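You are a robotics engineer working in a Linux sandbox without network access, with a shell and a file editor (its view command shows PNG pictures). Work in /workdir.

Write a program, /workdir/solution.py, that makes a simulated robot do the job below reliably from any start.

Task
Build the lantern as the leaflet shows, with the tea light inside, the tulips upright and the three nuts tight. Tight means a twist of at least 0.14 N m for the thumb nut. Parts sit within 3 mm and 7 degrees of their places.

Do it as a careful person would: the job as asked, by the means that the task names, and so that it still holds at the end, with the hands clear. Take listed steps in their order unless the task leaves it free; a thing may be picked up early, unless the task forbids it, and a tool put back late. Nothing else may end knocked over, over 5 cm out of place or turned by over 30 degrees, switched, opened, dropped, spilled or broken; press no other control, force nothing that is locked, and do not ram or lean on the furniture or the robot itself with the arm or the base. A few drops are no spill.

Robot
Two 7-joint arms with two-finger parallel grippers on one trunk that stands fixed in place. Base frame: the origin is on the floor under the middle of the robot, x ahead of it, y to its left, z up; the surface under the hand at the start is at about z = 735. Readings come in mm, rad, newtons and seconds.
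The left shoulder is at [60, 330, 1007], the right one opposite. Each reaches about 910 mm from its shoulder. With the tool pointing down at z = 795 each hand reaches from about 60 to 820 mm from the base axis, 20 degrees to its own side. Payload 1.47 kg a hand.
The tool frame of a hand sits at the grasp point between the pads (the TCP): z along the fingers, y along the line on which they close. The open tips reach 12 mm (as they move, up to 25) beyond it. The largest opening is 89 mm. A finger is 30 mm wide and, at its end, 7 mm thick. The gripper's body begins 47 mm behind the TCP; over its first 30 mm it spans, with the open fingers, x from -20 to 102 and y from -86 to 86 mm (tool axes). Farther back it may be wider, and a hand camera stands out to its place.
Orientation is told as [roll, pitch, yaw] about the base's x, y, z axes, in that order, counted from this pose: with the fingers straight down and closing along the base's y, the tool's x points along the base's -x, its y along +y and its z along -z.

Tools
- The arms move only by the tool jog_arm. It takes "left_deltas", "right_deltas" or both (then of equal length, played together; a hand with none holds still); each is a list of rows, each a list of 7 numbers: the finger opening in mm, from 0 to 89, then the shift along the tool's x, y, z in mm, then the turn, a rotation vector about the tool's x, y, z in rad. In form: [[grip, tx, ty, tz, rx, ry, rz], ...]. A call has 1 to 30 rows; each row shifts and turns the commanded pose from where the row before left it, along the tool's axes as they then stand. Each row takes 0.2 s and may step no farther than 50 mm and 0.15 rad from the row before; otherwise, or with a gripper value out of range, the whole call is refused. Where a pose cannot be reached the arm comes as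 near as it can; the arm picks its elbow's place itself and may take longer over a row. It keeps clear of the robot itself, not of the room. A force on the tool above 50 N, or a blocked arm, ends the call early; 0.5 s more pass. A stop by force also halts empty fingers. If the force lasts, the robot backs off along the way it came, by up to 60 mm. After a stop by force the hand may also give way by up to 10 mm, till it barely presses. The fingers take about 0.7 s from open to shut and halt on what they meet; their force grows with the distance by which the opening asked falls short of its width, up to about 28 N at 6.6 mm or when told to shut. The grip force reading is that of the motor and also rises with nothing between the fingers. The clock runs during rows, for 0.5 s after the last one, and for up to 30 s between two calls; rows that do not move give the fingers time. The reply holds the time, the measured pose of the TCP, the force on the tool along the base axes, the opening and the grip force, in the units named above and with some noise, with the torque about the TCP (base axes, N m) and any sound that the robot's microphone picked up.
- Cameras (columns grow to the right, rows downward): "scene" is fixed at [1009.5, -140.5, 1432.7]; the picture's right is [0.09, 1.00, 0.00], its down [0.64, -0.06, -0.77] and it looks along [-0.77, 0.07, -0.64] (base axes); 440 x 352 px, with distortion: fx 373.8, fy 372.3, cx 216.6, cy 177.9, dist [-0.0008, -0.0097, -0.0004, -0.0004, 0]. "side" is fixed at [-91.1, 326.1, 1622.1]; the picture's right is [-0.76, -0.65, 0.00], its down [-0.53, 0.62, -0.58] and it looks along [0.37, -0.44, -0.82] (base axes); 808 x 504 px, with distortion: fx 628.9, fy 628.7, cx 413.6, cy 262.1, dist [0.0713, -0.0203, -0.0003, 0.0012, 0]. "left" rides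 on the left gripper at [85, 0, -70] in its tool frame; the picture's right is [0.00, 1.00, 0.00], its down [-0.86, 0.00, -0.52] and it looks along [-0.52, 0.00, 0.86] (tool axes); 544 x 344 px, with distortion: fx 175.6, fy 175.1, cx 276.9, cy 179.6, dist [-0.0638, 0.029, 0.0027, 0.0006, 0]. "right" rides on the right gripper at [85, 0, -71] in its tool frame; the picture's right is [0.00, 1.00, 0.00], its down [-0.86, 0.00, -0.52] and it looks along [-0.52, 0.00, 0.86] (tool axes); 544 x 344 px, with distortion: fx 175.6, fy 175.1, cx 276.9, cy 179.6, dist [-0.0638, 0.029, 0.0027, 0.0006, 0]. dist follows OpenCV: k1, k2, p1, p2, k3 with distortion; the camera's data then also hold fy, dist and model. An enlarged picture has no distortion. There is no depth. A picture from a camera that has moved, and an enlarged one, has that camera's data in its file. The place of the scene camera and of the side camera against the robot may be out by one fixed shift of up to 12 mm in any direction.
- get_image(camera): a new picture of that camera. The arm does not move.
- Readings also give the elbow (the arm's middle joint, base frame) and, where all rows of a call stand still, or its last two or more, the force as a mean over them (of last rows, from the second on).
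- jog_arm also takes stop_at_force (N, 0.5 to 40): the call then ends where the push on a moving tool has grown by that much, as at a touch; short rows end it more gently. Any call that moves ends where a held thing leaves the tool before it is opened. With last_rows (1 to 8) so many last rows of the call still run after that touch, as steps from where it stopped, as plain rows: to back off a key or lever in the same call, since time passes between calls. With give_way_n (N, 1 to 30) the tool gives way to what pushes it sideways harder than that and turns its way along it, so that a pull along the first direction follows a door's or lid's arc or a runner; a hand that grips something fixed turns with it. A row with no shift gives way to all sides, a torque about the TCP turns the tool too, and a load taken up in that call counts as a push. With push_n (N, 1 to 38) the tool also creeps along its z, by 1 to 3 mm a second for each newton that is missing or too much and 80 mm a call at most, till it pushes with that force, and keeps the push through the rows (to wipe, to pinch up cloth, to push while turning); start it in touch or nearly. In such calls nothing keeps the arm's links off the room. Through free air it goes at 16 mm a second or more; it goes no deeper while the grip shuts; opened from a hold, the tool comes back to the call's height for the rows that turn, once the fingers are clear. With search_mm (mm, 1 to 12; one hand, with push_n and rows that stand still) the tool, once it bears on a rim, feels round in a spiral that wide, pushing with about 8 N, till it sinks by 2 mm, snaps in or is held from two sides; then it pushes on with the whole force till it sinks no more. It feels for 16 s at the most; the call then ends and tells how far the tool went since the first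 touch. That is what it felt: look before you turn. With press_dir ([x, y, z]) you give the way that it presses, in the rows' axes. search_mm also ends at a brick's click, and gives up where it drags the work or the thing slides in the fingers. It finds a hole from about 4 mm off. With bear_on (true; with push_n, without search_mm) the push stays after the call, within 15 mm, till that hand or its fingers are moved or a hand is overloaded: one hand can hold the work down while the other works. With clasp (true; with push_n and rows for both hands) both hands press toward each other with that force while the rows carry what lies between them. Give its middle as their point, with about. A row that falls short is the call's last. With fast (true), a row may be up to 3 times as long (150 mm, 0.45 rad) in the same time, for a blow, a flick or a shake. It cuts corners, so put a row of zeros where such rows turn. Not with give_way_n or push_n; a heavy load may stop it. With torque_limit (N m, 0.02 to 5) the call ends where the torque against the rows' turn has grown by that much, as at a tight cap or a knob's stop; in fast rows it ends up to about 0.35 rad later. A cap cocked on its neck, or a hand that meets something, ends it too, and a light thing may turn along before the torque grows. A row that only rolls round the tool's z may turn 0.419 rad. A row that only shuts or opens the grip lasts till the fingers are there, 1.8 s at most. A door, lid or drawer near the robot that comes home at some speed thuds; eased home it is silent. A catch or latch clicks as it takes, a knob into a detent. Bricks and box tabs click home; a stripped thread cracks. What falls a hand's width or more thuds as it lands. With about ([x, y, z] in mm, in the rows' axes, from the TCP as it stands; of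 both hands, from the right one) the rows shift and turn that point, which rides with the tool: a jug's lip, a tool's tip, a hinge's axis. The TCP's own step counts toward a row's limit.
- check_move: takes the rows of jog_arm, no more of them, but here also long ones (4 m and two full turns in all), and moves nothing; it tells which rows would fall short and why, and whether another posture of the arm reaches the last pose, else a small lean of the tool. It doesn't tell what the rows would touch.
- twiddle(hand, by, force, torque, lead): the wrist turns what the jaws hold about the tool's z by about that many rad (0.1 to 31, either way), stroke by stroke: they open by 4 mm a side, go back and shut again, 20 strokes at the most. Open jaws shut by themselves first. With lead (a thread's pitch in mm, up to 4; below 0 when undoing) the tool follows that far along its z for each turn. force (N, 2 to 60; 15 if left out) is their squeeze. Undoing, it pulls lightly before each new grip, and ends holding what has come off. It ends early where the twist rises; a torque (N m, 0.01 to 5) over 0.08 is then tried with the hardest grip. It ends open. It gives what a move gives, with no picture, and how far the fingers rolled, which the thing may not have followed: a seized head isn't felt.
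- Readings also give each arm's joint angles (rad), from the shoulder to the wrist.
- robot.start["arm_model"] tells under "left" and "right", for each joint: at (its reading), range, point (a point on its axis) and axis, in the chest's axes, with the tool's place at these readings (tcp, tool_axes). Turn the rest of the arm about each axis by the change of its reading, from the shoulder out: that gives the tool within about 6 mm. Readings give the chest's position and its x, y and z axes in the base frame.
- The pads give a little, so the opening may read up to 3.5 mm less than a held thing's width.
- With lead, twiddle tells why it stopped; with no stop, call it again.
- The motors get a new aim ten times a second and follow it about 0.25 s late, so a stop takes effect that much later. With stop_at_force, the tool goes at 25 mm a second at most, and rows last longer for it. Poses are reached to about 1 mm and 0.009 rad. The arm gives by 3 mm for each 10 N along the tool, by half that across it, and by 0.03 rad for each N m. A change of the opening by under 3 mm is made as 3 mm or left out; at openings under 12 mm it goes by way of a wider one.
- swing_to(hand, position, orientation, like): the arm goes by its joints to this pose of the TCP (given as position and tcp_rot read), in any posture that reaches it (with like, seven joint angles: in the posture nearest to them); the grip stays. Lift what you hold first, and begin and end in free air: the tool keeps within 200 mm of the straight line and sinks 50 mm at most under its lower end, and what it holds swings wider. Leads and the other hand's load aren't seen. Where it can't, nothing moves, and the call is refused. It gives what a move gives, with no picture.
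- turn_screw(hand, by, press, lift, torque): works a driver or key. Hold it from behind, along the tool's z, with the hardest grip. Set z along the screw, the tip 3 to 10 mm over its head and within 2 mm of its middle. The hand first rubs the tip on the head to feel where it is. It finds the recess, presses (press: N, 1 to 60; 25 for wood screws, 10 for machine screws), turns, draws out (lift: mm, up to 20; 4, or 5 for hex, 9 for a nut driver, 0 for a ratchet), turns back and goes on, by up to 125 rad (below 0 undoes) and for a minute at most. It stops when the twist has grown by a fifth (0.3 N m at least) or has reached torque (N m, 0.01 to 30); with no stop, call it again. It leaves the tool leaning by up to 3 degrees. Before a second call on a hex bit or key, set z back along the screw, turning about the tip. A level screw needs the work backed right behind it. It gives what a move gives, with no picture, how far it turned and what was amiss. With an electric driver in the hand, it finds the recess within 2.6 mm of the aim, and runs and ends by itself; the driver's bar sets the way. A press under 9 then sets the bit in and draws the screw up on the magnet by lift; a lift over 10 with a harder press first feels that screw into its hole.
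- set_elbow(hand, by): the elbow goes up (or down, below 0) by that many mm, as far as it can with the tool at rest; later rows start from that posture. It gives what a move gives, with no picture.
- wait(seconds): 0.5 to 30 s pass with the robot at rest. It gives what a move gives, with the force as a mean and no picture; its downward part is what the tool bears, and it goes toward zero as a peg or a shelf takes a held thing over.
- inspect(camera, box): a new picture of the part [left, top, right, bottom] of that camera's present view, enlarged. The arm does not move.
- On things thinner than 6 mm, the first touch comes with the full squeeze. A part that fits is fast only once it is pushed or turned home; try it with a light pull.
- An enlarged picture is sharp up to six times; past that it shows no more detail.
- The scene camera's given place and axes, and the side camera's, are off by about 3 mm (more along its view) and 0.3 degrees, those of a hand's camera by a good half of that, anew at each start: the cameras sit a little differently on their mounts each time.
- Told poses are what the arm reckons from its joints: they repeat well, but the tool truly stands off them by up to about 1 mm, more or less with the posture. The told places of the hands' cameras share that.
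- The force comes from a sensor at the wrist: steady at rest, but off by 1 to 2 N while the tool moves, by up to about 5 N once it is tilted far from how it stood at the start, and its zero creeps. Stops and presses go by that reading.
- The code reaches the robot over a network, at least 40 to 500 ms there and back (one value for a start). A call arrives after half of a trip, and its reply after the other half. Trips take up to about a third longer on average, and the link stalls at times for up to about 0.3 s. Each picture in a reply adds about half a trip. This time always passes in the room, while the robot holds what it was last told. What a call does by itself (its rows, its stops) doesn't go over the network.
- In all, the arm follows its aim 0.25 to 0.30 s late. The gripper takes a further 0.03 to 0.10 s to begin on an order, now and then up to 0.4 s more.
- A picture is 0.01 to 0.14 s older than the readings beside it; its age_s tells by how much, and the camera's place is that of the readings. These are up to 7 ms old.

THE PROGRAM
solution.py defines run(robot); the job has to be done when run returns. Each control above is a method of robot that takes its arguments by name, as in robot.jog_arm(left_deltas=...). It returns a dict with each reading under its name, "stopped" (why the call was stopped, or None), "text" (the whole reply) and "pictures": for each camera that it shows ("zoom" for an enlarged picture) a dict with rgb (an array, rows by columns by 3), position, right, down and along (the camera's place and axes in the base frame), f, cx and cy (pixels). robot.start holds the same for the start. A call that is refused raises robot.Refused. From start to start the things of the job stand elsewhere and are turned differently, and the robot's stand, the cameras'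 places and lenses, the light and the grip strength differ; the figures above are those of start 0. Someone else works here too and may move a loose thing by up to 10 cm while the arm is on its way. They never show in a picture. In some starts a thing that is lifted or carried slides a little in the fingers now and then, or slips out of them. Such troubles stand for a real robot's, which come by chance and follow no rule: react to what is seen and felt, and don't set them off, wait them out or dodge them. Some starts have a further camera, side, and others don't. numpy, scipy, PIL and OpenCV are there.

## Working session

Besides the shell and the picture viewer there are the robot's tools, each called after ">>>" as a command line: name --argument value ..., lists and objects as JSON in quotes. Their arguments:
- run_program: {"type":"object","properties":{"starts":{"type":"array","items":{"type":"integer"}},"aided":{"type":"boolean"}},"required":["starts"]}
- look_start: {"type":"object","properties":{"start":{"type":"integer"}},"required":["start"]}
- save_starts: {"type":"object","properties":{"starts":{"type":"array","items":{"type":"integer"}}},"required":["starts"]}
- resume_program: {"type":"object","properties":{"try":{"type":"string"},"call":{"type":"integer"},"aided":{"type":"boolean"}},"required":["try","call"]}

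Start 0 reads:
clock: 0.0
left_position: [424.0, 184.5, 1020.7]
left_tcp_rot: [0.0, 0.0, 0.0]
left_force: [0.0, 0.0, 0.0]
left_ft_torque: [0.0, 0.0, 0.0]
left_width: 88.7
left_grasp_force: 0.1
left_joint angles: [0.677, -0.302, -0.262, 2.183, -0.08, 1.25, -2.69]
left_elbow: [38.0, 364.9, 1302.0]
right_position: [412.8, -210.2, 1067.4]
right_tcp_rot: [0.0, -0.002, 0.0]
right_force: [0.0, 0.0, 0.0]
right_ft_torque: [0.0, 0.0, 0.0]
right_width: 88.7
right_grasp_force: 0.1
right_joint angles: [1.384, -0.581, -0.794, 2.094, -0.405, 1.485, -2.426]
right_elbow: [73.1, -465.0, 1271.9]
chest position: [-0.0, -0.1, 1007.1]
chest axes: [[1.0, 0.0004, 0.0], [-0.0004, 1.0, 0.0], [0.0, 0.0, 1.0]]
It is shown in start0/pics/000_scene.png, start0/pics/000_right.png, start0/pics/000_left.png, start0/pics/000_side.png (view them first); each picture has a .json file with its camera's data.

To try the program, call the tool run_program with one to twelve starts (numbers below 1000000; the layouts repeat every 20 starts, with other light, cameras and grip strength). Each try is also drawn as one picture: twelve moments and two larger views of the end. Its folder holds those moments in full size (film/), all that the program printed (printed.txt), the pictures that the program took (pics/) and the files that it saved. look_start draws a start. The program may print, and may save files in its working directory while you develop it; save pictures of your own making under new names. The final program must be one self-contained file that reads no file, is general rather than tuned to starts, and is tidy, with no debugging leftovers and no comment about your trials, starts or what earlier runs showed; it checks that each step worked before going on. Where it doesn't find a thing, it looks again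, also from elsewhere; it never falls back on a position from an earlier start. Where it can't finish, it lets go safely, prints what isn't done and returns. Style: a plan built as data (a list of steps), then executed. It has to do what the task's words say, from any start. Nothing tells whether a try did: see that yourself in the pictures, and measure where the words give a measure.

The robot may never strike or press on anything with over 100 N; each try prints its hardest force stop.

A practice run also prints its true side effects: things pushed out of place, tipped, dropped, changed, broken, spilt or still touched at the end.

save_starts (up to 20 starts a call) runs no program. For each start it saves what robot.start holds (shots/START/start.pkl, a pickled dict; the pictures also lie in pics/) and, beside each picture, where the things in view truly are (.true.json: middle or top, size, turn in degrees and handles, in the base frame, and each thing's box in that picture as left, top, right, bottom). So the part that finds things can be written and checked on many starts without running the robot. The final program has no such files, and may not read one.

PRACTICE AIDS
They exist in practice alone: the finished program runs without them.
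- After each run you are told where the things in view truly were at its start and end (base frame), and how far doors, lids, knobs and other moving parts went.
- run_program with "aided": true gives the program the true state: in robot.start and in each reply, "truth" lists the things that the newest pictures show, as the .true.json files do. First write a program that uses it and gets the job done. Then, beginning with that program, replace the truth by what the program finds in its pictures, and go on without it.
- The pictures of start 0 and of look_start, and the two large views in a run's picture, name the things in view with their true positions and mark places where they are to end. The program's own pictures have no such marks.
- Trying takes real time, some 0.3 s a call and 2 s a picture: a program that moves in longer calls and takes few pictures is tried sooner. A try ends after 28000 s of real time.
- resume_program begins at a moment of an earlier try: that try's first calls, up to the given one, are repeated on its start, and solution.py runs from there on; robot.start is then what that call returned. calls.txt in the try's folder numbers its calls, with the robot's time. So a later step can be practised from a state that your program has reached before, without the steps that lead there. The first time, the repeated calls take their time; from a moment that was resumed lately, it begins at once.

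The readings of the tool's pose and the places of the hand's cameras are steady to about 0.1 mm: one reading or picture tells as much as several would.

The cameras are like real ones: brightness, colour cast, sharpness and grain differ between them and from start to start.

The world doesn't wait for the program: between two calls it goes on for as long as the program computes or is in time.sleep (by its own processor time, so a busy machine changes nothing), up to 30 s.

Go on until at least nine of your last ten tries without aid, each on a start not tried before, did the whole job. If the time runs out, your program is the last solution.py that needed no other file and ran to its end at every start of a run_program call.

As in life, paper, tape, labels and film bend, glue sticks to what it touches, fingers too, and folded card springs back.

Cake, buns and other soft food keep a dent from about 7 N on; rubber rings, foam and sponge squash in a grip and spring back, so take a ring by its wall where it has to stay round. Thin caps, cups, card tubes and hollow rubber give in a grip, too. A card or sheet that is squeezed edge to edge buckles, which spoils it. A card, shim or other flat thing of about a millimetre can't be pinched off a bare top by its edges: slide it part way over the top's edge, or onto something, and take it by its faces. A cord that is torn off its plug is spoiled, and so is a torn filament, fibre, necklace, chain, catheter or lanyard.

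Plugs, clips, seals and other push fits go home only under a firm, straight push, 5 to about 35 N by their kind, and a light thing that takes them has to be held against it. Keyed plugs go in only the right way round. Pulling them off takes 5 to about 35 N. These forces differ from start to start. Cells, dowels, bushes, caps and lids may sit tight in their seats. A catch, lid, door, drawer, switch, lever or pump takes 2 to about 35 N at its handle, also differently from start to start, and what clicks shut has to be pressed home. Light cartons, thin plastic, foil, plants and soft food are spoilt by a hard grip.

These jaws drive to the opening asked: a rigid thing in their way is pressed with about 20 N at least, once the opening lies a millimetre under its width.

```bash
cd /workdir; ls -laR . | head -60; nproc; free -g; python3 -V
```

```text
.:
total 16
drwxr-xr-x  4 agent agent 4096 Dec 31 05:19 .
drwxr-xr-x 22 root  root  4096 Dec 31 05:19 ..
drwxr-xr-x  2 agent agent 4096 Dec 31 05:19 pics
drwxr-xr-x  3 agent agent 4096 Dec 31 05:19 start0

./pics:
total 8
drwxr-xr-x 2 agent agent 4096 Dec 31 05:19 .
drwxr-xr-x 4 agent agent 4096 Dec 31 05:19 ..

./start0:
total 12
drwxr-xr-x 3 agent agent 4096 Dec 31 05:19 .
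drwxr-xr-x 4 agent agent 4096 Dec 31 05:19 ..
drwxr-xr-x 2 agent agent 4096 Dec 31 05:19 pics

./start0/pics:
total 1380
drwxr-xr-x 2 agent agent   4096 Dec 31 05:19 .
drwxr-xr-x 3 agent agent   4096 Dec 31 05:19 ..
-rw-r--r-- 1 agent agent    270 Jan  1  1970 000_left.json
-rw-r--r-- 1 agent agent 302613 Jan  1  1970 000_left.png
-rw-r--r-- 1 agent agent    268 Jan  1  1970 000_right.json
-rw-r--r-- 1 agent agent 260843 Jan  1  1970 000_right.png
-rw-r--r-- 1 agent agent    276 Jan  1  1970 000_scene.json
-rw-r--r-- 1 agent agent 223858 Jan  1  1970 000_scene.png
-rw-r--r-- 1 agent agent    276 Jan  1  1970 000_side.json
-rw-r--r-- 1 agent agent 598003 Jan  1  1970 000_side.png
2
               total        used        free      shared  buff/cache   available
Mem:               3           0           3           0           0           3
Swap:              0           0           0
Python 3.13.15
```

View /workdir/start0/pics/000_scene.png

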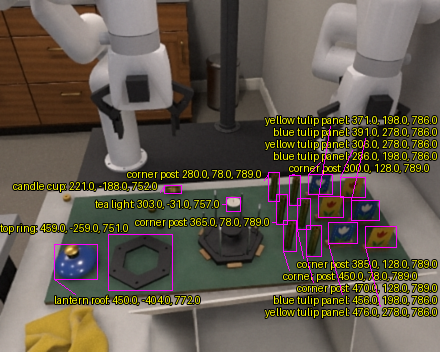

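View /workdir/start0/pics/000_side.png

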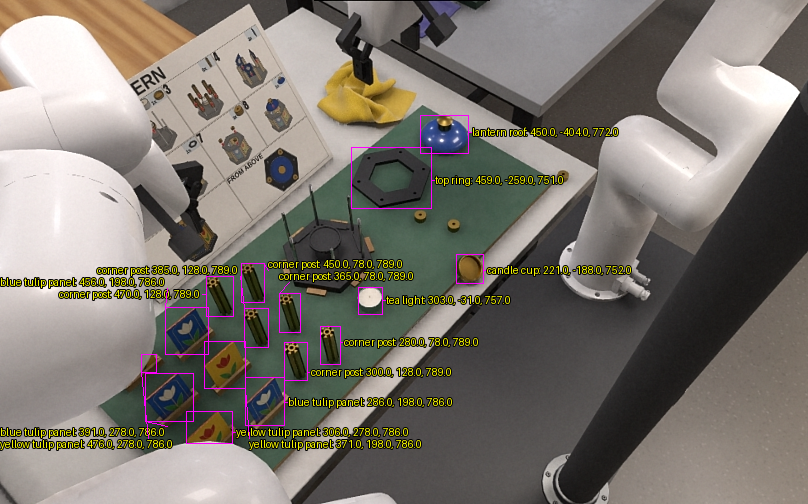

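View /workdir/start0/pics/000_left.png

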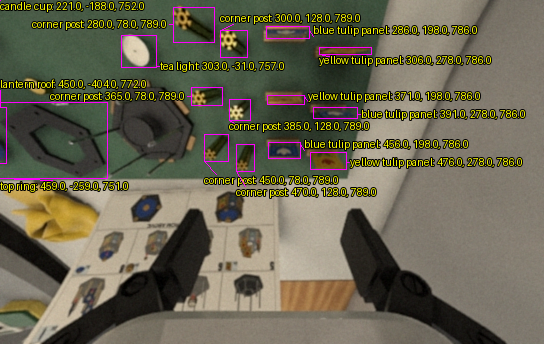

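View /workdir/start0/pics/000_right.png

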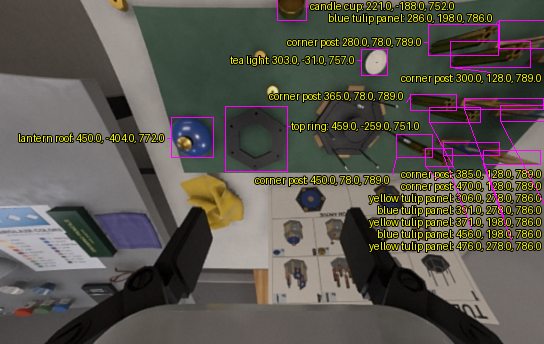

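>>> save_starts --starts '[0,1,2,3,4,5,6,7,8,9,10,11,12,13,14,15,16,17,18,19]'

```text
shots/0: start.pkl, pics/000_scene.true.json, pics/000_right.true.json, pics/000_left.true.json, pics/000_side.true.json
shots/1: start.pkl, pics/000_scene.true.json, pics/000_right.true.json, pics/000_left.true.json, pics/000_side.true.json
shots/2: start.pkl, pics/000_scene.true.json, pics/000_right.true.json, pics/000_left.true.json, pics/000_side.true.json
shots/3: start.pkl, pics/000_scene.true.json, pics/000_right.true.json, pics/000_left.true.json, pics/000_side.true.json
shots/4: start.pkl, pics/000_scene.true.json, pics/000_right.true.json, pics/000_left.true.json, pics/000_side.true.json
shots/5: start.pkl, pics/000_scene.true.json, pics/000_right.true.json, pics/000_left.true.json, pics/000_side.true.json
shots/6: start.pkl, pics/000_scene.true.json, pics/000_right.true.json, pics/000_left.true.json, pics/000_side.true.json
shots/7: start.pkl, pics/000_scene.true.json, pics/000_right.true.json, pics/000_left.true.json, pics/000_side.true.json
shots/8: start.pkl, pics/000_scene.true.json, pics/000_right.true.json, pics/000_left.true.json, pics/000_side.true.json
shots/9: start.pkl, pics/000_scene.true.json, pics/000_right.true.json, pics/000_left.true.json, pics/000_side.true.json
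shots/10: start.pkl, pics/000_scene.true.json, pics/000_right.true.json, pics/000_left.true.json, pics/000_side.true.json
shots/11: start.pkl, pics/000_scene.true.json, pics/000_right.true.json, pics/000_left.true.json, pics/000_side.true.json
shots/12: start.pkl, pics/000_scene.true.json, pics/000_right.true.json, pics/000_left.true.json, pics/000_side.true.json
shots/13: start.pkl, pics/000_scene.true.json, pics/000_right.true.json, pics/000_left.true.json, pics/000_side.true.json
shots/14: start.pkl, pics/000_scene.true.json, pics/000_right.true.json, pics/000_left.true.json, pics/000_side.true.json
shots/15: start.pkl, pics/000_scene.true.json, pics/000_right.true.json, pics/000_left.true.json, pics/000_side.true.json
shots/16: start.pkl, pics/000_scene.true.json, pics/000_right.true.json, pics/000_left.true.json, pics/000_side.true.json
shots/17: start.pkl, pics/000_scene.true.json, pics/000_right.true.json, pics/000_left.true.json, pics/000_side.true.json
shots/18: start.pkl, pics/000_scene.true.json, pics/000_right.true.json, pics/000_left.true.json, pics/000_side.true.json
shots/19: start.pkl, pics/000_scene.true.json, pics/000_right.true.json, pics/000_left.true.json, pics/000_side.true.json
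```

```bash
cd /workdir; cat start0/pics/*.json
```

```text
{"position": [338.8, 185.1, 1090.8], "right": [0.0009, 1.0, 0.0008], "down": [0.8562, -0.0012, 0.5167], "along": [0.5167, 0.0003, -0.8562], "f": 175.6, "cx": 276.9, "cy": 179.6, "fy": 175.1, "dist": [-0.0638, 0.029, 0.0027, 0.0006, 0], "model": "radial", "age_s": 0.048}{"position": [328.0, -209.8, 1137.6], "right": [0.0, 1.0, 0.0007], "down": [0.8562, -0.0004, 0.5167], "along": [0.5167, 0.0006, -0.8562], "f": 175.6, "cx": 276.9, "cy": 179.6, "fy": 175.1, "dist": [-0.0638, 0.029, 0.0027, 0.0006, 0], "model": "radial", "age_s": 0.045}{"position": [1009.5, -140.5, 1432.7], "right": [0.092, 0.9958, 0.0], "down": [0.6371, -0.0588, -0.7685], "along": [-0.7653, 0.0707, -0.6398], "f": 373.8, "cx": 216.6, "cy": 177.9, "fy": 372.3, "dist": [-0.0008, -0.0097, -0.0004, -0.0004, 0], "model": "radial", "age_s": 0.04}{"position": [-91.1, 326.1, 1622.1], "right": [-0.7618, -0.6478, 0.0], "down": [-0.5296, 0.6229, -0.5757], "along": [0.3729, -0.4386, -0.8176], "f": 628.9, "cx": 413.6, "cy": 262.1, "fy": 628.7, "dist": [0.0713, -0.0203, -0.0003, 0.0012, 0], "model": "radial", "age_s": 0.025}
```

```bash
cd /workdir; ls -R shots/0; cat shots/0/pics/000_side.true.json; python3 -c "
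import pickle
d=pickle.load(open('shots/0/start.pkl','rb'))
for k,v in d.items():
    if k=='pictures':
        for c,p in v.items(): print(c,{a:(b if a!='rgb' else b.shape) for a,b in p.items()})
    else: print(k,':',v)
"; pip list 2>/dev/null
```

```text
shots/0:
pics
start.pkl

shots/0/pics:
000_left.json
000_left.png
000_left.true.json
000_right.json
000_right.png
000_right.true.json
000_scene.json
000_scene.png
000_scene.true.json
000_side.json
000_side.png
000_side.true.json
{"time_s": 0.0, "things": [{"name": "candle cup", "centre": [221.0, -188.0, 752.0], "size": [46.0, 46.0, 12.0], "yaw": -177.0, "tilt": 32, "foot_top_z": [734.0, 770.0], "box": [456, 254, 483, 283]}, {"name": "tea light", "centre": [303.0, -31.0, 757.0], "size": [38.0, 38.0, 20.0], "yaw": -139.0, "tilt": 0, "foot_top_z": [747.0, 767.0], "box": [358, 287, 382, 314]}, {"name": "corner post", "centre": [280.0, 78.0, 789.0], "size": [19.0, 19.0, 84.0], "yaw": -90.0, "tilt": 0, "foot_top_z": [747.0, 831.0], "box": [320, 326, 340, 364]}, {"name": "corner post", "centre": [300.0, 128.0, 789.0], "size": [19.0, 19.0, 84.0], "yaw": -90.0, "tilt": 0, "foot_top_z": [747.0, 831.0], "box": [284, 342, 307, 380]}, {"name": "corner post", "centre": [365.0, 78.0, 789.0], "size": [19.0, 19.0, 84.0], "yaw": -90.0, "tilt": 0, "foot_top_z": [747.0, 831.0], "box": [279, 293, 300, 332]}, {"name": "corner post", "centre": [385.0, 128.0, 789.0], "size": [19.0, 19.0, 84.0], "yaw": -90.0, "tilt": 0, "foot_top_z": [747.0, 831.0], "box": [244, 308, 268, 347]}, {"name": "corner post", "centre": [450.0, 78.0, 789.0], "size": [19.0, 19.0, 84.0], "yaw": -90.0, "tilt": 0, "foot_top_z": [747.0, 831.0], "box": [241, 263, 264, 302]}, {"name": "corner post", "centre": [470.0, 128.0, 789.0], "size": [19.0, 19.0, 84.0], "yaw": -90.0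, "tilt": 0, "foot_top_z": [747.0, 831.0], "box": [206, 276, 233, 316]}, {"name": "blue tulip panel", "centre": [286.0, 198.0, 786.0], "size": [51.0, 2.0, 79.0], "yaw": -90.0, "tilt": 2, "foot_top_z": [747.0, 826.0], "box": [245, 377, 284, 425]}, {"name": "yellow tulip panel", "centre": [306.0, 278.0, 786.0], "size": [51.0, 2.0, 79.0], "yaw": -90.0, "tilt": 2, "foot_top_z": [747.0, 826.0], "box": [186, 411, 232, 443]}, {"name": "blue tulip panel", "centre": [391.0, 278.0, 786.0], "size": [51.0, 2.0, 79.0], "yaw": -90.0, "tilt": 2, "foot_top_z": [747.0, 826.0], "box": [145, 373, 193, 421]}, {"name": "yellow tulip panel", "centre": [371.0, 198.0, 786.0], "size": [51.0, 2.0, 79.0], "yaw": -90.0, "tilt": 2, "foot_top_z": [747.0, 826.0], "box": [204, 341, 245, 388]}, {"name": "blue tulip panel", "centre": [456.0, 198.0, 786.0], "size": [51.0, 2.0, 79.0], "yaw": -90.0, "tilt": 2, "foot_top_z": [747.0, 826.0], "box": [165, 307, 208, 354]}, {"name": "yellow tulip panel", "centre": [476.0, 278.0, 786.0], "size": [51.0, 2.0, 79.0], "yaw": -90.0, "tilt": 2, "foot_top_z": [747.0, 826.0], "box": [141, 354, 156, 372]}, {"name": "top ring", "centre": [459.0, -259.0, 751.0], "size": [148.0, 131.0, 8.0], "yaw": -5.0, "tilt": 0, "foot_top_z": [747.0, 755.0], "box": [351, 147, 431, 208]}, {"name": "lantern roof", "centre": [450.0, -404.0, 772.0], "size": [94.0, 94.0, 51.0], "yaw": -103.0, "tilt": 0, "foot_top_z": [747.0, 798.0], "box": [420, 115, 468, 153]}]}stopped : None
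text : clock: 0.0
left_position: [424.0, 184.5, 1020.7]
left_tcp_rot: [0.0, 0.0, 0.0]
left_force: [0.0, 0.0, 0.0]
left_ft_torque: [0.0, 0.0, 0.0]
left_width: 88.7
left_grasp_force: 0.1
left_joint angles: [0.677, -0.302, -0.262, 2.183, -0.08, 1.25, -2.69]
left_elbow: [38.0, 364.9, 1302.0]
right_position: [412.8, -210.2, 1067.4]
right_tcp_rot: [0.0, -0.002, 0.0]
right_force: [0.0, 0.0, 0.0]
right_ft_torque: [0.0, 0.0, 0.0]
right_width: 88.7
right_grasp_force: 0.1
right_joint angles: [1.384, -0.581, -0.794, 2.094, -0.405, 1.485, -2.426]
right_elbow: [73.1, -465.0, 1271.9]
chest position: [-0.0, -0.1, 1007.1]
chest axes: [[1.0, 0.0004, 0.0], [-0.0004, 1.0, 0.0], [0.0, 0.0, 1.0]]
clock : 0.0
left_position : [424.0, 184.5, 1020.7]
left_tcp_rot : [0.0, 0.0, 0.0]
left_force : [0.0, 0.0, 0.0]
left_ft_torque : [0.0, 0.0, 0.0]
left_width : 88.7
left_grasp_force : 0.1
left_joint angles : [0.677, -0.302, -0.262, 2.183, -0.08, 1.25, -2.69]
left_elbow : [38.0, 364.9, 1302.0]
right_position : [412.8, -210.2, 1067.4]
right_tcp_rot : [0.0, -0.002, 0.0]
right_force : [0.0, 0.0, 0.0]
right_ft_torque : [0.0, 0.0, 0.0]
right_width : 88.7
right_grasp_force : 0.1
right_joint angles : [1.384, -0.581, -0.794, 2.094, -0.405, 1.485, -2.426]
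right_elbow : [73.1, -465.0, 1271.9]
chest position : [-0.0, -0.1, 1007.1]
chest axes : [[1.0, 0.0004, 0.0], [-0.0004, 1.0, 0.0], [0.0, 0.0, 1.0]]
scene {'position': array([1009.5, -140.5, 1432.7]), 'right': array([0.092 , 0.9958, 0.    ]), 'down': array([ 0.6371, -0.0588, -0.7685]), 'along': array([-0.7653,  0.0707, -0.6398]), 'f': 373.8, 'cx': 216.6, 'cy': 177.9, 'fy': 372.3, 'dist': array([-0.0008, -0.0097, -0.0004, -0.0004,  0.    ]), 'model': 'radial', 'age_s': 0.04, 'rgb': (352, 440, 3)}
right {'position': array([ 328. , -209.8, 1137.6]), 'right': array([0.e+00, 1.e+00, 7.e-04]), 'down': array([ 8.562e-01, -4.000e-04,  5.167e-01]), 'along': array([ 5.167e-01,  6.000e-04, -8.562e-01]), 'f': 175.6, 'cx': 276.9, 'cy': 179.6, 'fy': 175.1, 'dist': array([-0.0638,  0.029 ,  0.0027,  0.0006,  0.    ]), 'model': 'radial', 'age_s': 0.045, 'rgb': (344, 544, 3)}
left {'position': array([ 338.8,  185.1, 1090.8]), 'right': array([9.e-04, 1.e+00, 8.e-04]), 'down': array([ 0.8562, -0.0012,  0.5167]), 'along': array([ 5.167e-01,  3.000e-04, -8.562e-01]), 'f': 175.6, 'cx': 276.9, 'cy': 179.6, 'fy': 175.1, 'dist': array([-0.0638,  0.029 ,  0.0027,  0.0006,  0.    ]), 'model': 'radial', 'age_s': 0.048, 'rgb': (344, 544, 3)}
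side {'position': array([ -91.1,  326.1, 1622.1]), 'right': array([-0.7618, -0.6478,  0.    ]), 'down': array([-0.5296,  0.6229, -0.5757]), 'along': array([ 0.3729, -0.4386, -0.8176]), 'f': 628.9, 'cx': 413.6, 'cy': 262.1, 'fy': 628.7, 'dist': array([ 0.0713, -0.0203, -0.0003,  0.0012,  0.    ]), 'model': 'radial', 'age_s': 0.025, 'rgb': (504, 808, 3)}
arm_model : {'left': {'at': [0.67771, -0.30107, -0.26232, 2.18306, -0.08116, 1.25, -2.69025], 'range': [[-3.05433, 3.05433], [-2.02458, 2.05949], [-3.05433, 3.05433], [-0.05236, 3.15905], [-3.05433, 3.05433], [-1.65806, 3.10669], [-3.05433, 3.05433]], 'point': [[60.0, 330.0, 0.0], [60.0, 330.0, 0.0], [-7.7, 384.5, 279.8], [38.6, 364.7, 294.9], [355.6, 217.7, 260.5], [355.6, 217.7, 260.5], [424.0, 184.5, 163.6]], 'axis': [[0.0, 0.0, -1.0], [0.627, 0.779, 0.0], [0.2311, -0.186, -0.955], [0.4126, 0.9077, -0.0769], [-0.8539, 0.4148, 0.3144], [0.437, 0.8995, 0.0], [-0.0009, 0.0004, 1.0]], 'slides': [False, False, False, False, False, False, False], 'tcp': [424.2, 184.4, 13.8], 'tool_axes': [[-1.0, 0.0009, -0.0009], [0.0009, 1.0, -0.0004], [0.0009, -0.0004, -1.0]]}, 'right': {'at': [1.38352, -0.58085, -0.79465, 2.09405, -0.40492, 1.48528, -2.42688], 'range': [[-3.05433, 3.05433], [-2.02458, 2.05949], [-3.05433, 3.05433], [-0.05236, 3.15905], [-3.05433, 3.05433], [-1.65806, 3.10669], [-3.05433, 3.05433]], 'point': [[60.0, -330.0, 0.0], [60.0, -330.0, 0.0], [30.1, -488.0, 244.9], [72.6, -464.7, 265.1], [355.0, -260.2, 307.1], [355.0, -260.2, 307.1], [412.5, -210.5, 210.1]], 'axis': [[0.0, 0.0, 1.0], [-0.9825, 0.1861, 0.0], [-0.1021, -0.5392, 0.836], [-0.5772, 0.7166, 0.3916], [0.7528, 0.6528, -0.0848], [-0.6552, 0.7555, -0.0009], [0.0011, -0.0003, -1.0]], 'slides': [False, False, False, False, False, False, False], 'tcp': [412.6,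 -210.5, 60.3], 'tool_axes': [[-1.0, 0.0003, -0.0011], [0.0003, 1.0, -0.0003], [0.0011, -0.0003, -1.0]]}}
```

```bash
cd /workdir; python3 - <<'E'
import json,glob
from PIL import Image
for s in range(20):
    T={}
    for f in glob.glob(f'shots/{s}/pics/*.true.json'):
        for t in json.load(open(f))['things']:
            T[(t['name'],tuple(t.get('centre',t.get('top',[]))))]=t
    print('---',s)
    if s<4:
      for k,t in sorted(T.items()):
        print({a:b for a,b in t.items() if a!='box'})
    else:
      print('; '.join(f"{k[0][:8]} {[int(x) for x in k[1]]} y{t['yaw']:.0f} t{t['tilt']}" for k,t in sorted(T.items())))
for cam,sz in (('scene',(440,352)),):
    W=Image.new('RGB',(sz[0]*4,sz[1]*5))
    for s in range(20):
        im=Image.open(f'shots/{s}/pics/000_{cam}.png'); print(im.size,end='')
        W.paste(im.resize(sz),((s%4)*sz[0],(s//4)*sz[1]))
    W.save(f'/tmp/all_{cam}.png')
E
```

```text
--- 0
{'name': 'blue tulip panel', 'centre': [286.0, 198.0, 786.0], 'size': [51.0, 2.0, 79.0], 'yaw': -90.0, 'tilt': 2, 'foot_top_z': [747.0, 826.0]}
{'name': 'blue tulip panel', 'centre': [391.0, 278.0, 786.0], 'size': [51.0, 2.0, 79.0], 'yaw': -90.0, 'tilt': 2, 'foot_top_z': [747.0, 826.0]}
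{'name': 'blue tulip panel', 'centre': [456.0, 198.0, 786.0], 'size': [51.0, 2.0, 79.0], 'yaw': -90.0, 'tilt': 2, 'foot_top_z': [747.0, 826.0]}
{'name': 'candle cup', 'centre': [221.0, -188.0, 752.0], 'size': [46.0, 46.0, 12.0], 'yaw': -177.0, 'tilt': 32, 'foot_top_z': [734.0, 770.0]}
{'name': 'corner post', 'centre': [280.0, 78.0, 789.0], 'size': [19.0, 19.0, 84.0], 'yaw': -90.0, 'tilt': 0, 'foot_top_z': [747.0, 831.0]}
{'name': 'corner post', 'centre': [300.0, 128.0, 789.0], 'size': [19.0, 19.0, 84.0], 'yaw': -90.0, 'tilt': 0, 'foot_top_z': [747.0, 831.0]}
{'name': 'corner post', 'centre': [365.0, 78.0, 789.0], 'size': [19.0, 19.0, 84.0], 'yaw': -90.0, 'tilt': 0, 'foot_top_z': [747.0, 831.0]}
{'name': 'corner post', 'centre': [385.0, 128.0, 789.0], 'size': [19.0, 19.0, 84.0], 'yaw': -90.0, 'tilt': 0, 'foot_top_z': [747.0, 831.0]}
{'name': 'corner post', 'centre': [450.0, 78.0, 789.0], 'size': [19.0, 19.0, 84.0], 'yaw': -90.0, 'tilt': 0, 'foot_top_z': [747.0, 831.0]}
{'name': 'corner post', 'centre': [470.0, 128.0, 789.0], 'size': [19.0, 19.0, 84.0], 'yaw': -90.0, 'tilt': 0, 'foot_top_z': [747.0, 831.0]}
{'name': 'lantern roof', 'centre': [450.0, -404.0, 772.0], 'size': [94.0, 94.0, 51.0], 'yaw': -103.0, 'tilt': 0, 'foot_top_z': [747.0, 798.0]}
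{'name': 'tea light', 'centre': [303.0, -31.0, 757.0], 'size': [38.0, 38.0, 20.0], 'yaw': -139.0, 'tilt': 0, 'foot_top_z': [747.0, 767.0]}
{'name': 'top ring', 'centre': [459.0, -259.0, 751.0], 'size': [148.0, 131.0, 8.0], 'yaw': -5.0, 'tilt': 0, 'foot_top_z': [747.0, 755.0]}
{'name': 'yellow tulip panel', 'centre': [306.0, 278.0, 786.0], 'size': [51.0, 2.0, 79.0], 'yaw': -90.0, 'tilt': 2, 'foot_top_z': [747.0, 826.0]}
{'name': 'yellow tulip panel', 'centre': [371.0, 198.0, 786.0], 'size': [51.0, 2.0, 79.0], 'yaw': -90.0, 'tilt': 2, 'foot_top_z': [747.0, 826.0]}
{'name': 'yellow tulip panel', 'centre': [476.0, 278.0, 786.0], 'size': [51.0, 2.0, 79.0], 'yaw': -90.0, 'tilt': 2, 'foot_top_z': [747.0, 826.0]}
--- 1
{'name': 'blue tulip panel', 'centre': [286.0, 348.0, 786.0], 'size': [51.0, 2.0, 79.0], 'yaw': -90.0, 'tilt': 2, 'foot_top_z': [747.0, 826.0]}
{'name': 'blue tulip panel', 'centre': [391.0, 428.0, 786.0], 'size': [51.0, 2.0, 79.0], 'yaw': -90.0, 'tilt': 2, 'foot_top_z': [747.0, 826.0]}
{'name': 'blue tulip panel', 'centre': [456.0, 348.0, 786.0], 'size': [51.0, 2.0, 79.0], 'yaw': -90.0, 'tilt': 2, 'foot_top_z': [747.0, 826.0]}
{'name': 'candle cup', 'centre': [234.0, -27.0, 753.0], 'size': [46.0, 46.0, 12.0], 'yaw': 178.0, 'tilt': 0, 'foot_top_z': [747.0, 759.0]}
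{'name': 'corner post', 'centre': [280.0, 228.0, 789.0], 'size': [19.0, 19.0, 84.0], 'yaw': -90.0, 'tilt': 0, 'foot_top_z': [747.0, 831.0]}
{'name': 'corner post', 'centre': [300.0, 278.0, 789.0], 'size': [19.0, 19.0, 84.0], 'yaw': -90.0, 'tilt': 0, 'foot_top_z': [747.0, 831.0]}
{'name': 'corner post', 'centre': [365.0, 228.0, 789.0], 'size': [19.0, 19.0, 84.0], 'yaw': -90.0, 'tilt': 0, 'foot_top_z': [747.0, 831.0]}
{'name': 'corner post', 'centre': [385.0, 278.0, 789.0], 'size': [19.0, 19.0, 84.0], 'yaw': -90.0, 'tilt': 0, 'foot_top_z': [747.0, 831.0]}
{'name': 'corner post', 'centre': [450.0, 228.0, 789.0], 'size': [19.0, 19.0, 84.0], 'yaw': -90.0, 'tilt': 0, 'foot_top_z': [747.0, 831.0]}
{'name': 'corner post', 'centre': [470.0, 278.0, 789.0], 'size': [19.0, 19.0, 84.0], 'yaw': -90.0, 'tilt': 0, 'foot_top_z': [747.0, 831.0]}
{'name': 'lantern roof', 'centre': [405.0, -237.0, 772.0], 'size': [94.0, 94.0, 51.0], 'yaw': -90.0, 'tilt': 0, 'foot_top_z': [747.0, 798.0]}
{'name': 'tea light', 'centre': [302.0, 166.0, 757.0], 'size': [38.0, 38.0, 20.0], 'yaw': -24.0, 'tilt': 0, 'foot_top_z': [747.0, 767.0]}
{'name': 'top ring', 'centre': [430.0, -97.0, 751.0], 'size': [148.0, 131.0, 8.0], 'yaw': -90.0, 'tilt': 0, 'foot_top_z': [747.0, 755.0]}
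{'name': 'yellow tulip panel', 'centre': [306.0, 428.0, 786.0], 'size': [51.0, 2.0, 79.0], 'yaw': -90.0, 'tilt': 2, 'foot_top_z': [747.0, 826.0]}
{'name': 'yellow tulip panel', 'centre': [371.0, 348.0, 786.0], 'size': [51.0, 2.0, 79.0], 'yaw': -90.0, 'tilt': 2, 'foot_top_z': [747.0, 826.0]}
{'name': 'yellow tulip panel', 'centre': [476.0, 428.0, 786.0], 'size': [51.0, 2.0, 79.0], 'yaw': -90.0, 'tilt': 2, 'foot_top_z': [747.0, 826.0]}
--- 2
{'name': 'blue tulip panel', 'centre': [286.0, 248.0, 786.0], 'size': [51.0, 2.0, 79.0], 'yaw': -90.0, 'tilt': 2, 'foot_top_z': [747.0, 826.0]}
{'name': 'blue tulip panel', 'centre': [391.0, 328.0, 786.0], 'size': [51.0, 2.0, 79.0], 'yaw': -90.0, 'tilt': 2, 'foot_top_z': [747.0, 826.0]}
{'name': 'blue tulip panel', 'centre': [456.0, 248.0, 786.0], 'size': [51.0, 2.0, 79.0], 'yaw': -90.0, 'tilt': 2, 'foot_top_z': [747.0, 826.0]}
{'name': 'candle cup', 'centre': [216.0, -36.0, 750.0], 'size': [46.0, 46.0, 12.0], 'yaw': -69.0, 'tilt': 25, 'foot_top_z': [732.0, 768.0]}
{'name': 'corner post', 'centre': [280.0, 128.0, 789.0], 'size': [19.0, 19.0, 84.0], 'yaw': -90.0, 'tilt': 0, 'foot_top_z': [747.0, 831.0]}
{'name': 'corner post', 'centre': [300.0, 178.0, 789.0], 'size': [19.0, 19.0, 84.0], 'yaw': -90.0, 'tilt': 0, 'foot_top_z': [747.0, 831.0]}
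{'name': 'corner post', 'centre': [365.0, 128.0, 789.0], 'size': [19.0, 19.0, 84.0], 'yaw': -90.0, 'tilt': 0, 'foot_top_z': [747.0, 831.0]}
{'name': 'corner post', 'centre': [385.0, 178.0, 789.0], 'size': [19.0, 19.0, 84.0], 'yaw': -90.0, 'tilt': 0, 'foot_top_z': [747.0, 831.0]}
{'name': 'corner post', 'centre': [450.0, 128.0, 789.0], 'size': [19.0, 19.0, 84.0], 'yaw': -90.0, 'tilt': 0, 'foot_top_z': [747.0, 831.0]}
{'name': 'corner post', 'centre': [470.0, 178.0, 789.0], 'size': [19.0, 19.0, 84.0], 'yaw': -90.0, 'tilt': 0, 'foot_top_z': [747.0, 831.0]}
{'name': 'lantern roof', 'centre': [308.0, -436.0, 766.0], 'size': [94.0, 94.0, 51.0], 'yaw': -121.0, 'tilt': 11, 'foot_top_z': [729.0, 804.0]}
{'name': 'tea light', 'centre': [392.0, -126.0, 757.0], 'size': [38.0, 38.0, 20.0], 'yaw': 142.0, 'tilt': 0, 'foot_top_z': [747.0, 767.0]}
{'name': 'top ring', 'centre': [469.0, -269.0, 751.0], 'size': [148.0, 131.0, 8.0], 'yaw': 90.0, 'tilt': 0, 'foot_top_z': [747.0, 755.0]}
{'name': 'yellow tulip panel', 'centre': [306.0, 328.0, 786.0], 'size': [51.0, 2.0, 79.0], 'yaw': -90.0, 'tilt': 2, 'foot_top_z': [747.0, 826.0]}
{'name': 'yellow tulip panel', 'centre': [371.0, 248.0, 786.0], 'size': [51.0, 2.0, 79.0], 'yaw': -90.0, 'tilt': 2, 'foot_top_z': [747.0, 826.0]}
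{'name': 'yellow tulip panel', 'centre': [476.0, 328.0, 786.0], 'size': [51.0, 2.0, 79.0], 'yaw': -90.0, 'tilt': 2, 'foot_top_z': [747.0, 826.0]}
--- 3
{'name': 'blue tulip panel', 'centre': [286.0, 198.0, 786.0], 'size': [51.0, 2.0, 79.0], 'yaw': -90.0, 'tilt': 2, 'foot_top_z': [747.0, 826.0]}
{'name': 'blue tulip panel', 'centre': [391.0, 278.0, 786.0], 'size': [51.0, 2.0, 79.0], 'yaw': -90.0, 'tilt': 2, 'foot_top_z': [747.0, 826.0]}
{'name': 'blue tulip panel', 'centre': [456.0, 198.0, 786.0], 'size': [51.0, 2.0, 79.0], 'yaw': -90.0, 'tilt': 2, 'foot_top_z': [747.0, 826.0]}
{'name': 'candle cup', 'centre': [309.0, -196.0, 753.0], 'size': [46.0, 46.0, 12.0], 'yaw': 1.0, 'tilt': 0, 'foot_top_z': [747.0, 759.0]}
{'name': 'corner post', 'centre': [280.0, 78.0, 789.0], 'size': [19.0, 19.0, 84.0], 'yaw': -90.0, 'tilt': 0, 'foot_top_z': [747.0, 831.0]}
{'name': 'corner post', 'centre': [300.0, 128.0, 789.0], 'size': [19.0, 19.0, 84.0], 'yaw': -90.0, 'tilt': 0, 'foot_top_z': [747.0, 831.0]}
{'name': 'corner post', 'centre': [365.0, 78.0, 789.0], 'size': [19.0, 19.0, 84.0], 'yaw': -90.0, 'tilt': 0, 'foot_top_z': [747.0, 831.0]}
{'name': 'corner post', 'centre': [385.0, 128.0, 789.0], 'size': [19.0, 19.0, 84.0], 'yaw': -90.0, 'tilt': 0, 'foot_top_z': [747.0, 831.0]}
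{'name': 'corner post', 'centre': [450.0, 78.0, 789.0], 'size': [19.0, 19.0, 84.0], 'yaw': -90.0, 'tilt': 0, 'foot_top_z': [747.0, 831.0]}
{'name': 'corner post', 'centre': [470.0, 128.0, 789.0], 'size': [19.0, 19.0, 84.0], 'yaw': -90.0, 'tilt': 0, 'foot_top_z': [747.0, 831.0]}
{'name': 'lantern roof', 'centre': [376.0, -409.0, 772.0], 'size': [94.0, 94.0, 51.0], 'yaw': 21.0, 'tilt': 0, 'foot_top_z': [747.0, 798.0]}
{'name': 'tea light', 'centre': [270.0, -91.0, 757.0], 'size': [38.0, 38.0, 20.0], 'yaw': 68.0, 'tilt': 0, 'foot_top_z': [747.0, 767.0]}
{'name': 'top ring', 'centre': [430.0, -247.0, 751.0], 'size': [148.0, 131.0, 8.0], 'yaw': -90.0, 'tilt': 0, 'foot_top_z': [747.0, 755.0]}
{'name': 'yellow tulip panel', 'centre': [306.0, 278.0, 786.0], 'size': [51.0, 2.0, 79.0], 'yaw': -90.0, 'tilt': 2, 'foot_top_z': [747.0, 826.0]}
{'name': 'yellow tulip panel', 'centre': [371.0, 198.0, 786.0], 'size': [51.0, 2.0, 79.0], 'yaw': -90.0, 'tilt': 2, 'foot_top_z': [747.0, 826.0]}
{'name': 'yellow tulip panel', 'centre': [476.0, 278.0, 786.0], 'size': [51.0, 2.0, 79.0], 'yaw': -90.0, 'tilt': 2, 'foot_top_z': [747.0, 826.0]}
--- 4
blue tul [436, 298, 786] y-90 t2; blue tul [541, 378, 786] y-90 t2; blue tul [606, 298, 786] y-90 t2; candle c [430, -102, 753] y-90 t0; corner p [430, 178, 789] y-90 t0; corner p [450, 228, 789] y-90 t0; corner p [515, 178, 789] y-90 t0; corner p [535, 228, 789] y-90 t0; corner p [600, 178, 789] y-90 t0; corner p [620, 228, 789] y-90 t0; lantern  [600, -343, 772] y-38 t0; tea ligh [401, 83, 757] y-94 t0; top ring [604, -130, 751] y172 t0; yellow t [456, 378, 786] y-90 t2; yellow t [521, 298, 786] y-90 t2; yellow t [626, 378, 786] y-90 t2
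--- 5
blue tul [436, 298, 786] y-90 t2; blue tul [541, 378, 786] y-90 t2; blue tul [606, 298, 786] y-90 t2; candle c [378, -61, 753] y-53 t0; corner p [430, 178, 789] y-90 t0; corner p [450, 228, 789] y-90 t0; corner p [515, 178, 789] y-90 t0; corner p [535, 228, 789] y-90 t0; corner p [600, 178, 789] y-90 t0; corner p [620, 228, 789] y-90 t0; lantern  [555, -287, 772] y-90 t0; tea ligh [391, 86, 757] y119 t0; top ring [580, -147, 751] y-90 t0; yellow t [456, 378, 786] y-90 t2; yellow t [521, 298, 786] y-90 t2; yellow t [626, 378, 786] y-90 t2
--- 6
blue tul [336, 298, 786] y-90 t2; blue tul [441, 378, 786] y-90 t2; blue tul [506, 298, 786] y-90 t2; candle c [269, 116, 751] y-27 t28; corner p [330, 178, 789] y-90 t0; corner p [350, 228, 789] y-90 t0; corner p [415, 178, 789] y-90 t0; corner p [435, 228, 789] y-90 t0; corner p [500, 178, 789] y-90 t0; corner p [520, 228, 789] y-90 t0; lantern  [461, -385, 767] y-169 t11; tea ligh [337, 60, 757] y24 t0; top ring [480, -147, 751] y-90 t0; yellow t [356, 378, 786] y-90 t2; yellow t [421, 298, 786] y-90 t2; yellow t [526, 378, 786] y-90 t2
--- 7
blue tul [436, 248, 786] y-90 t2; blue tul [541, 328, 786] y-90 t2; blue tul [606, 248, 786] y-90 t2; candle c [370, -156, 751] y-104 t30; corner p [430, 128, 789] y-90 t0; corner p [450, 178, 789] y-90 t0; corner p [515, 128, 789] y-90 t0; corner p [535, 178, 789] y-90 t0; corner p [600, 128, 789] y-90 t0; corner p [620, 178, 789] y-90 t0; lantern  [555, -337, 772] y-90 t0; tea ligh [406, -31, 757] y35 t0; top ring [580, -197, 751] y-90 t0; yellow t [456, 328, 786] y-90 t2; yellow t [521, 248, 786] y-90 t2; yellow t [626, 328, 786] y-90 t2
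--- 8
blue tul [336, 348, 786] y-90 t2; blue tul [441, 428, 786] y-90 t2; blue tul [506, 348, 786] y-90 t2; candle c [290, -60, 753] y-18 t0; corner p [330, 228, 789] y-90 t0; corner p [350, 278, 789] y-90 t0; corner p [415, 228, 789] y-90 t0; corner p [435, 278, 789] y-90 t0; corner p [500, 228, 789] y-90 t0; corner p [520, 278, 789] y-90 t0; lantern  [521, -314, 770] y126 t18; tea ligh [298, 146, 757] y135 t0; top ring [480, -97, 751] y-90 t0; yellow t [356, 428, 786] y-90 t2; yellow t [421, 348, 786] y-90 t2; yellow t [526, 428, 786] y-90 t2
--- 9
blue tul [286, 248, 786] y-90 t2; blue tul [391, 328, 786] y-90 t2; blue tul [456, 248, 786] y-90 t2; candle c [280, -152, 753] y-90 t0; corner p [280, 128, 789] y-90 t0; corner p [300, 178, 789] y-90 t0; corner p [365, 128, 789] y-90 t0; corner p [385, 178, 789] y-90 t0; corner p [450, 128, 789] y-90 t0; corner p [470, 178, 789] y-90 t0; lantern  [308, -417, 769] y-14 t16; tea ligh [290, -51, 757] y-175 t0; top ring [393, -186, 751] y97 t0; yellow t [306, 328, 786] y-90 t2; yellow t [371, 248, 786] y-90 t2; yellow t [476, 328, 786] y-90 t2
--- 10
blue tul [436, 198, 786] y-90 t2; blue tul [541, 278, 786] y-90 t2; blue tul [606, 198, 786] y-90 t2; candle c [401, -204, 753] y46 t0; corner p [430, 78, 789] y-90 t0; corner p [450, 128, 789] y-90 t0; corner p [515, 78, 789] y-90 t0; corner p [535, 128, 789] y-90 t0; corner p [600, 78, 789] y-90 t0; corner p [620, 128, 789] y-90 t0; lantern  [455, -477, 767] y33 t13; tea ligh [405, -21, 757] y49 t0; top ring [600, -240, 751] y161 t0; yellow t [456, 278, 786] y-90 t2; yellow t [521, 198, 786] y-90 t2; yellow t [626, 278, 786] y-90 t2
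--- 11
blue tul [386, 298, 786] y-90 t2; blue tul [491, 378, 786] y-90 t2; blue tul [556, 298, 786] y-90 t2; candle c [380, -102, 753] y-90 t0; corner p [380, 178, 789] y-90 t0; corner p [400, 228, 789] y-90 t0; corner p [465, 178, 789] y-90 t0; corner p [485, 228, 789] y-90 t0; corner p [550, 178, 789] y-90 t0; corner p [570, 228, 789] y-90 t0; lantern  [544, -328, 772] y-109 t0; tea ligh [393, 1, 757] y-80 t0; top ring [530, -147, 751] y-90 t0; yellow t [406, 378, 786] y-90 t2; yellow t [471, 298, 786] y-90 t2; yellow t [576, 378, 786] y-90 t2
--- 12
blue tul [286, 348, 786] y-90 t2; blue tul [391, 428, 786] y-90 t2; blue tul [456, 348, 786] y-90 t2; candle c [218, -21, 750] y68 t27; corner p [280, 228, 789] y-90 t0; corner p [300, 278, 789] y-90 t0; corner p [365, 228, 789] y-90 t0; corner p [385, 278, 789] y-90 t0; corner p [450, 228, 789] y-90 t0; corner p [470, 278, 789] y-90 t0; lantern  [405, -237, 772] y-90 t0; tea ligh [246, 62, 757] y64 t0; top ring [430, -97, 751] y-90 t0; yellow t [306, 428, 786] y-90 t2; yellow t [371, 348, 786] y-90 t2; yellow t [476, 428, 786] y-90 t2
--- 13
blue tul [336, 248, 786] y-90 t2; blue tul [441, 328, 786] y-90 t2; blue tul [506, 248, 786] y-90 t2; candle c [367, -143, 753] y-164 t0; corner p [330, 128, 789] y-90 t0; corner p [350, 178, 789] y-90 t0; corner p [415, 128, 789] y-90 t0; corner p [435, 178, 789] y-90 t0; corner p [500, 128, 789] y-90 t0; corner p [520, 178, 789] y-90 t0; lantern  [496, -418, 769] y-4 t16; tea ligh [294, -19, 757] y-92 t0; top ring [476, -214, 751] y92 t0; yellow t [356, 328, 786] y-90 t2; yellow t [421, 248, 786] y-90 t2; yellow t [526, 328, 786] y-90 t2
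--- 14
blue tul [386, 348, 786] y-90 t2; blue tul [491, 428, 786] y-90 t2; blue tul [556, 348, 786] y-90 t2; candle c [327, 73, 753] y-114 t0; corner p [380, 228, 789] y-90 t0; corner p [400, 278, 789] y-90 t0; corner p [465, 228, 789] y-90 t0; corner p [485, 278, 789] y-90 t0; corner p [550, 228, 789] y-90 t0; corner p [570, 278, 789] y-90 t0; lantern  [581, -262, 772] y-27 t0; tea ligh [398, 69, 757] y-73 t0; top ring [530, -97, 751] y-90 t0; yellow t [406, 428, 786] y-90 t2; yellow t [471, 348, 786] y-90 t2; yellow t [576, 428, 786] y-90 t2
--- 15
blue tul [336, 198, 786] y-90 t2; blue tul [441, 278, 786] y-90 t2; blue tul [506, 198, 786] y-90 t2; candle c [303, -193, 753] y-7 t0; corner p [330, 78, 789] y-90 t0; corner p [350, 128, 789] y-90 t0; corner p [415, 78, 789] y-90 t0; corner p [435, 128, 789] y-90 t0; corner p [500, 78, 789] y-90 t0; corner p [520, 128, 789] y-90 t0; lantern  [463, -416, 772] y8 t0; tea ligh [345, -29, 757] y118 t0; top ring [480, -247, 751] y-90 t0; yellow t [356, 278, 786] y-90 t2; yellow t [421, 198, 786] y-90 t2; yellow t [526, 278, 786] y-90 t2
--- 16
blue tul [386, 248, 786] y-90 t2; blue tul [491, 328, 786] y-90 t2; blue tul [556, 248, 786] y-90 t2; candle c [380, -152, 753] y-90 t0; corner p [380, 128, 789] y-90 t0; corner p [400, 178, 789] y-90 t0; corner p [465, 128, 789] y-90 t0; corner p [485, 178, 789] y-90 t0; corner p [550, 128, 789] y-90 t0; corner p [570, 178, 789] y-90 t0; lantern  [522, -428, 767] y-39 t12; tea ligh [345, -30, 757] y87 t0; top ring [530, -197, 751] y-90 t0; yellow t [406, 328, 786] y-90 t2; yellow t [471, 248, 786] y-90 t2; yellow t [576, 328, 786] y-90 t2
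--- 17
blue tul [386, 348, 786] y-90 t2; blue tul [491, 428, 786] y-90 t2; blue tul [556, 348, 786] y-90 t2; candle c [326, 36, 753] y-8 t0; corner p [380, 228, 789] y-90 t0; corner p [400, 278, 789] y-90 t0; corner p [465, 228, 789] y-90 t0; corner p [485, 278, 789] y-90 t0; corner p [550, 228, 789] y-90 t0; corner p [570, 278, 789] y-90 t0; lantern  [351, -317, 769] y-77 t16; tea ligh [381, 127, 757] y-109 t0; top ring [539, -179, 751] y-44 t0; yellow t [406, 428, 786] y-90 t2; yellow t [471, 348, 786] y-90 t2; yellow t [576, 428, 786] y-90 t2
--- 18
blue tul [286, 248, 786] y-90 t2; blue tul [391, 328, 786] y-90 t2; blue tul [456, 248, 786] y-90 t2; candle c [219, -17, 751] y-176 t29; corner p [280, 128, 789] y-90 t0; corner p [300, 178, 789] y-90 t0; corner p [365, 128, 789] y-90 t0; corner p [385, 178, 789] y-90 t0; corner p [450, 128, 789] y-90 t0; corner p [470, 178, 789] y-90 t0; lantern  [405, -337, 772] y-90 t0; tea ligh [318, -133, 757] y29 t0; top ring [430, -197, 751] y-90 t0; yellow t [306, 328, 786] y-90 t2; yellow t [371, 248, 786] y-90 t2; yellow t [476, 328, 786] y-90 t2
--- 19
blue tul [386, 198, 786] y-90 t2; blue tul [491, 278, 786] y-90 t2; blue tul [556, 198, 786] y-90 t2; candle c [363, -204, 753] y-113 t0; corner p [380, 78, 789] y-90 t0; corner p [400, 128, 789] y-90 t0; corner p [465, 78, 789] y-90 t0; corner p [485, 128, 789] y-90 t0; corner p [550, 78, 789] y-90 t0; corner p [570, 128, 789] y-90 t0; lantern  [538, -397, 772] y-13 t0; tea ligh [374, -47, 757] y-173 t0; top ring [558, -224, 751] y90 t0; yellow t [406, 278, 786] y-90 t2; yellow t [471, 198, 786] y-90 t2; yellow t [576, 278, 786] y-90 t2
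(440, 352)(440, 352)(440, 352)(440, 352)(440, 352)(440, 352)(440, 352)(440, 352)(440, 352)(440, 352)(440, 352)(440, 352)(440, 352)(440, 352)(440, 352)(440, 352)(440, 352)(440, 352)(440, 352)(440, 352)
```

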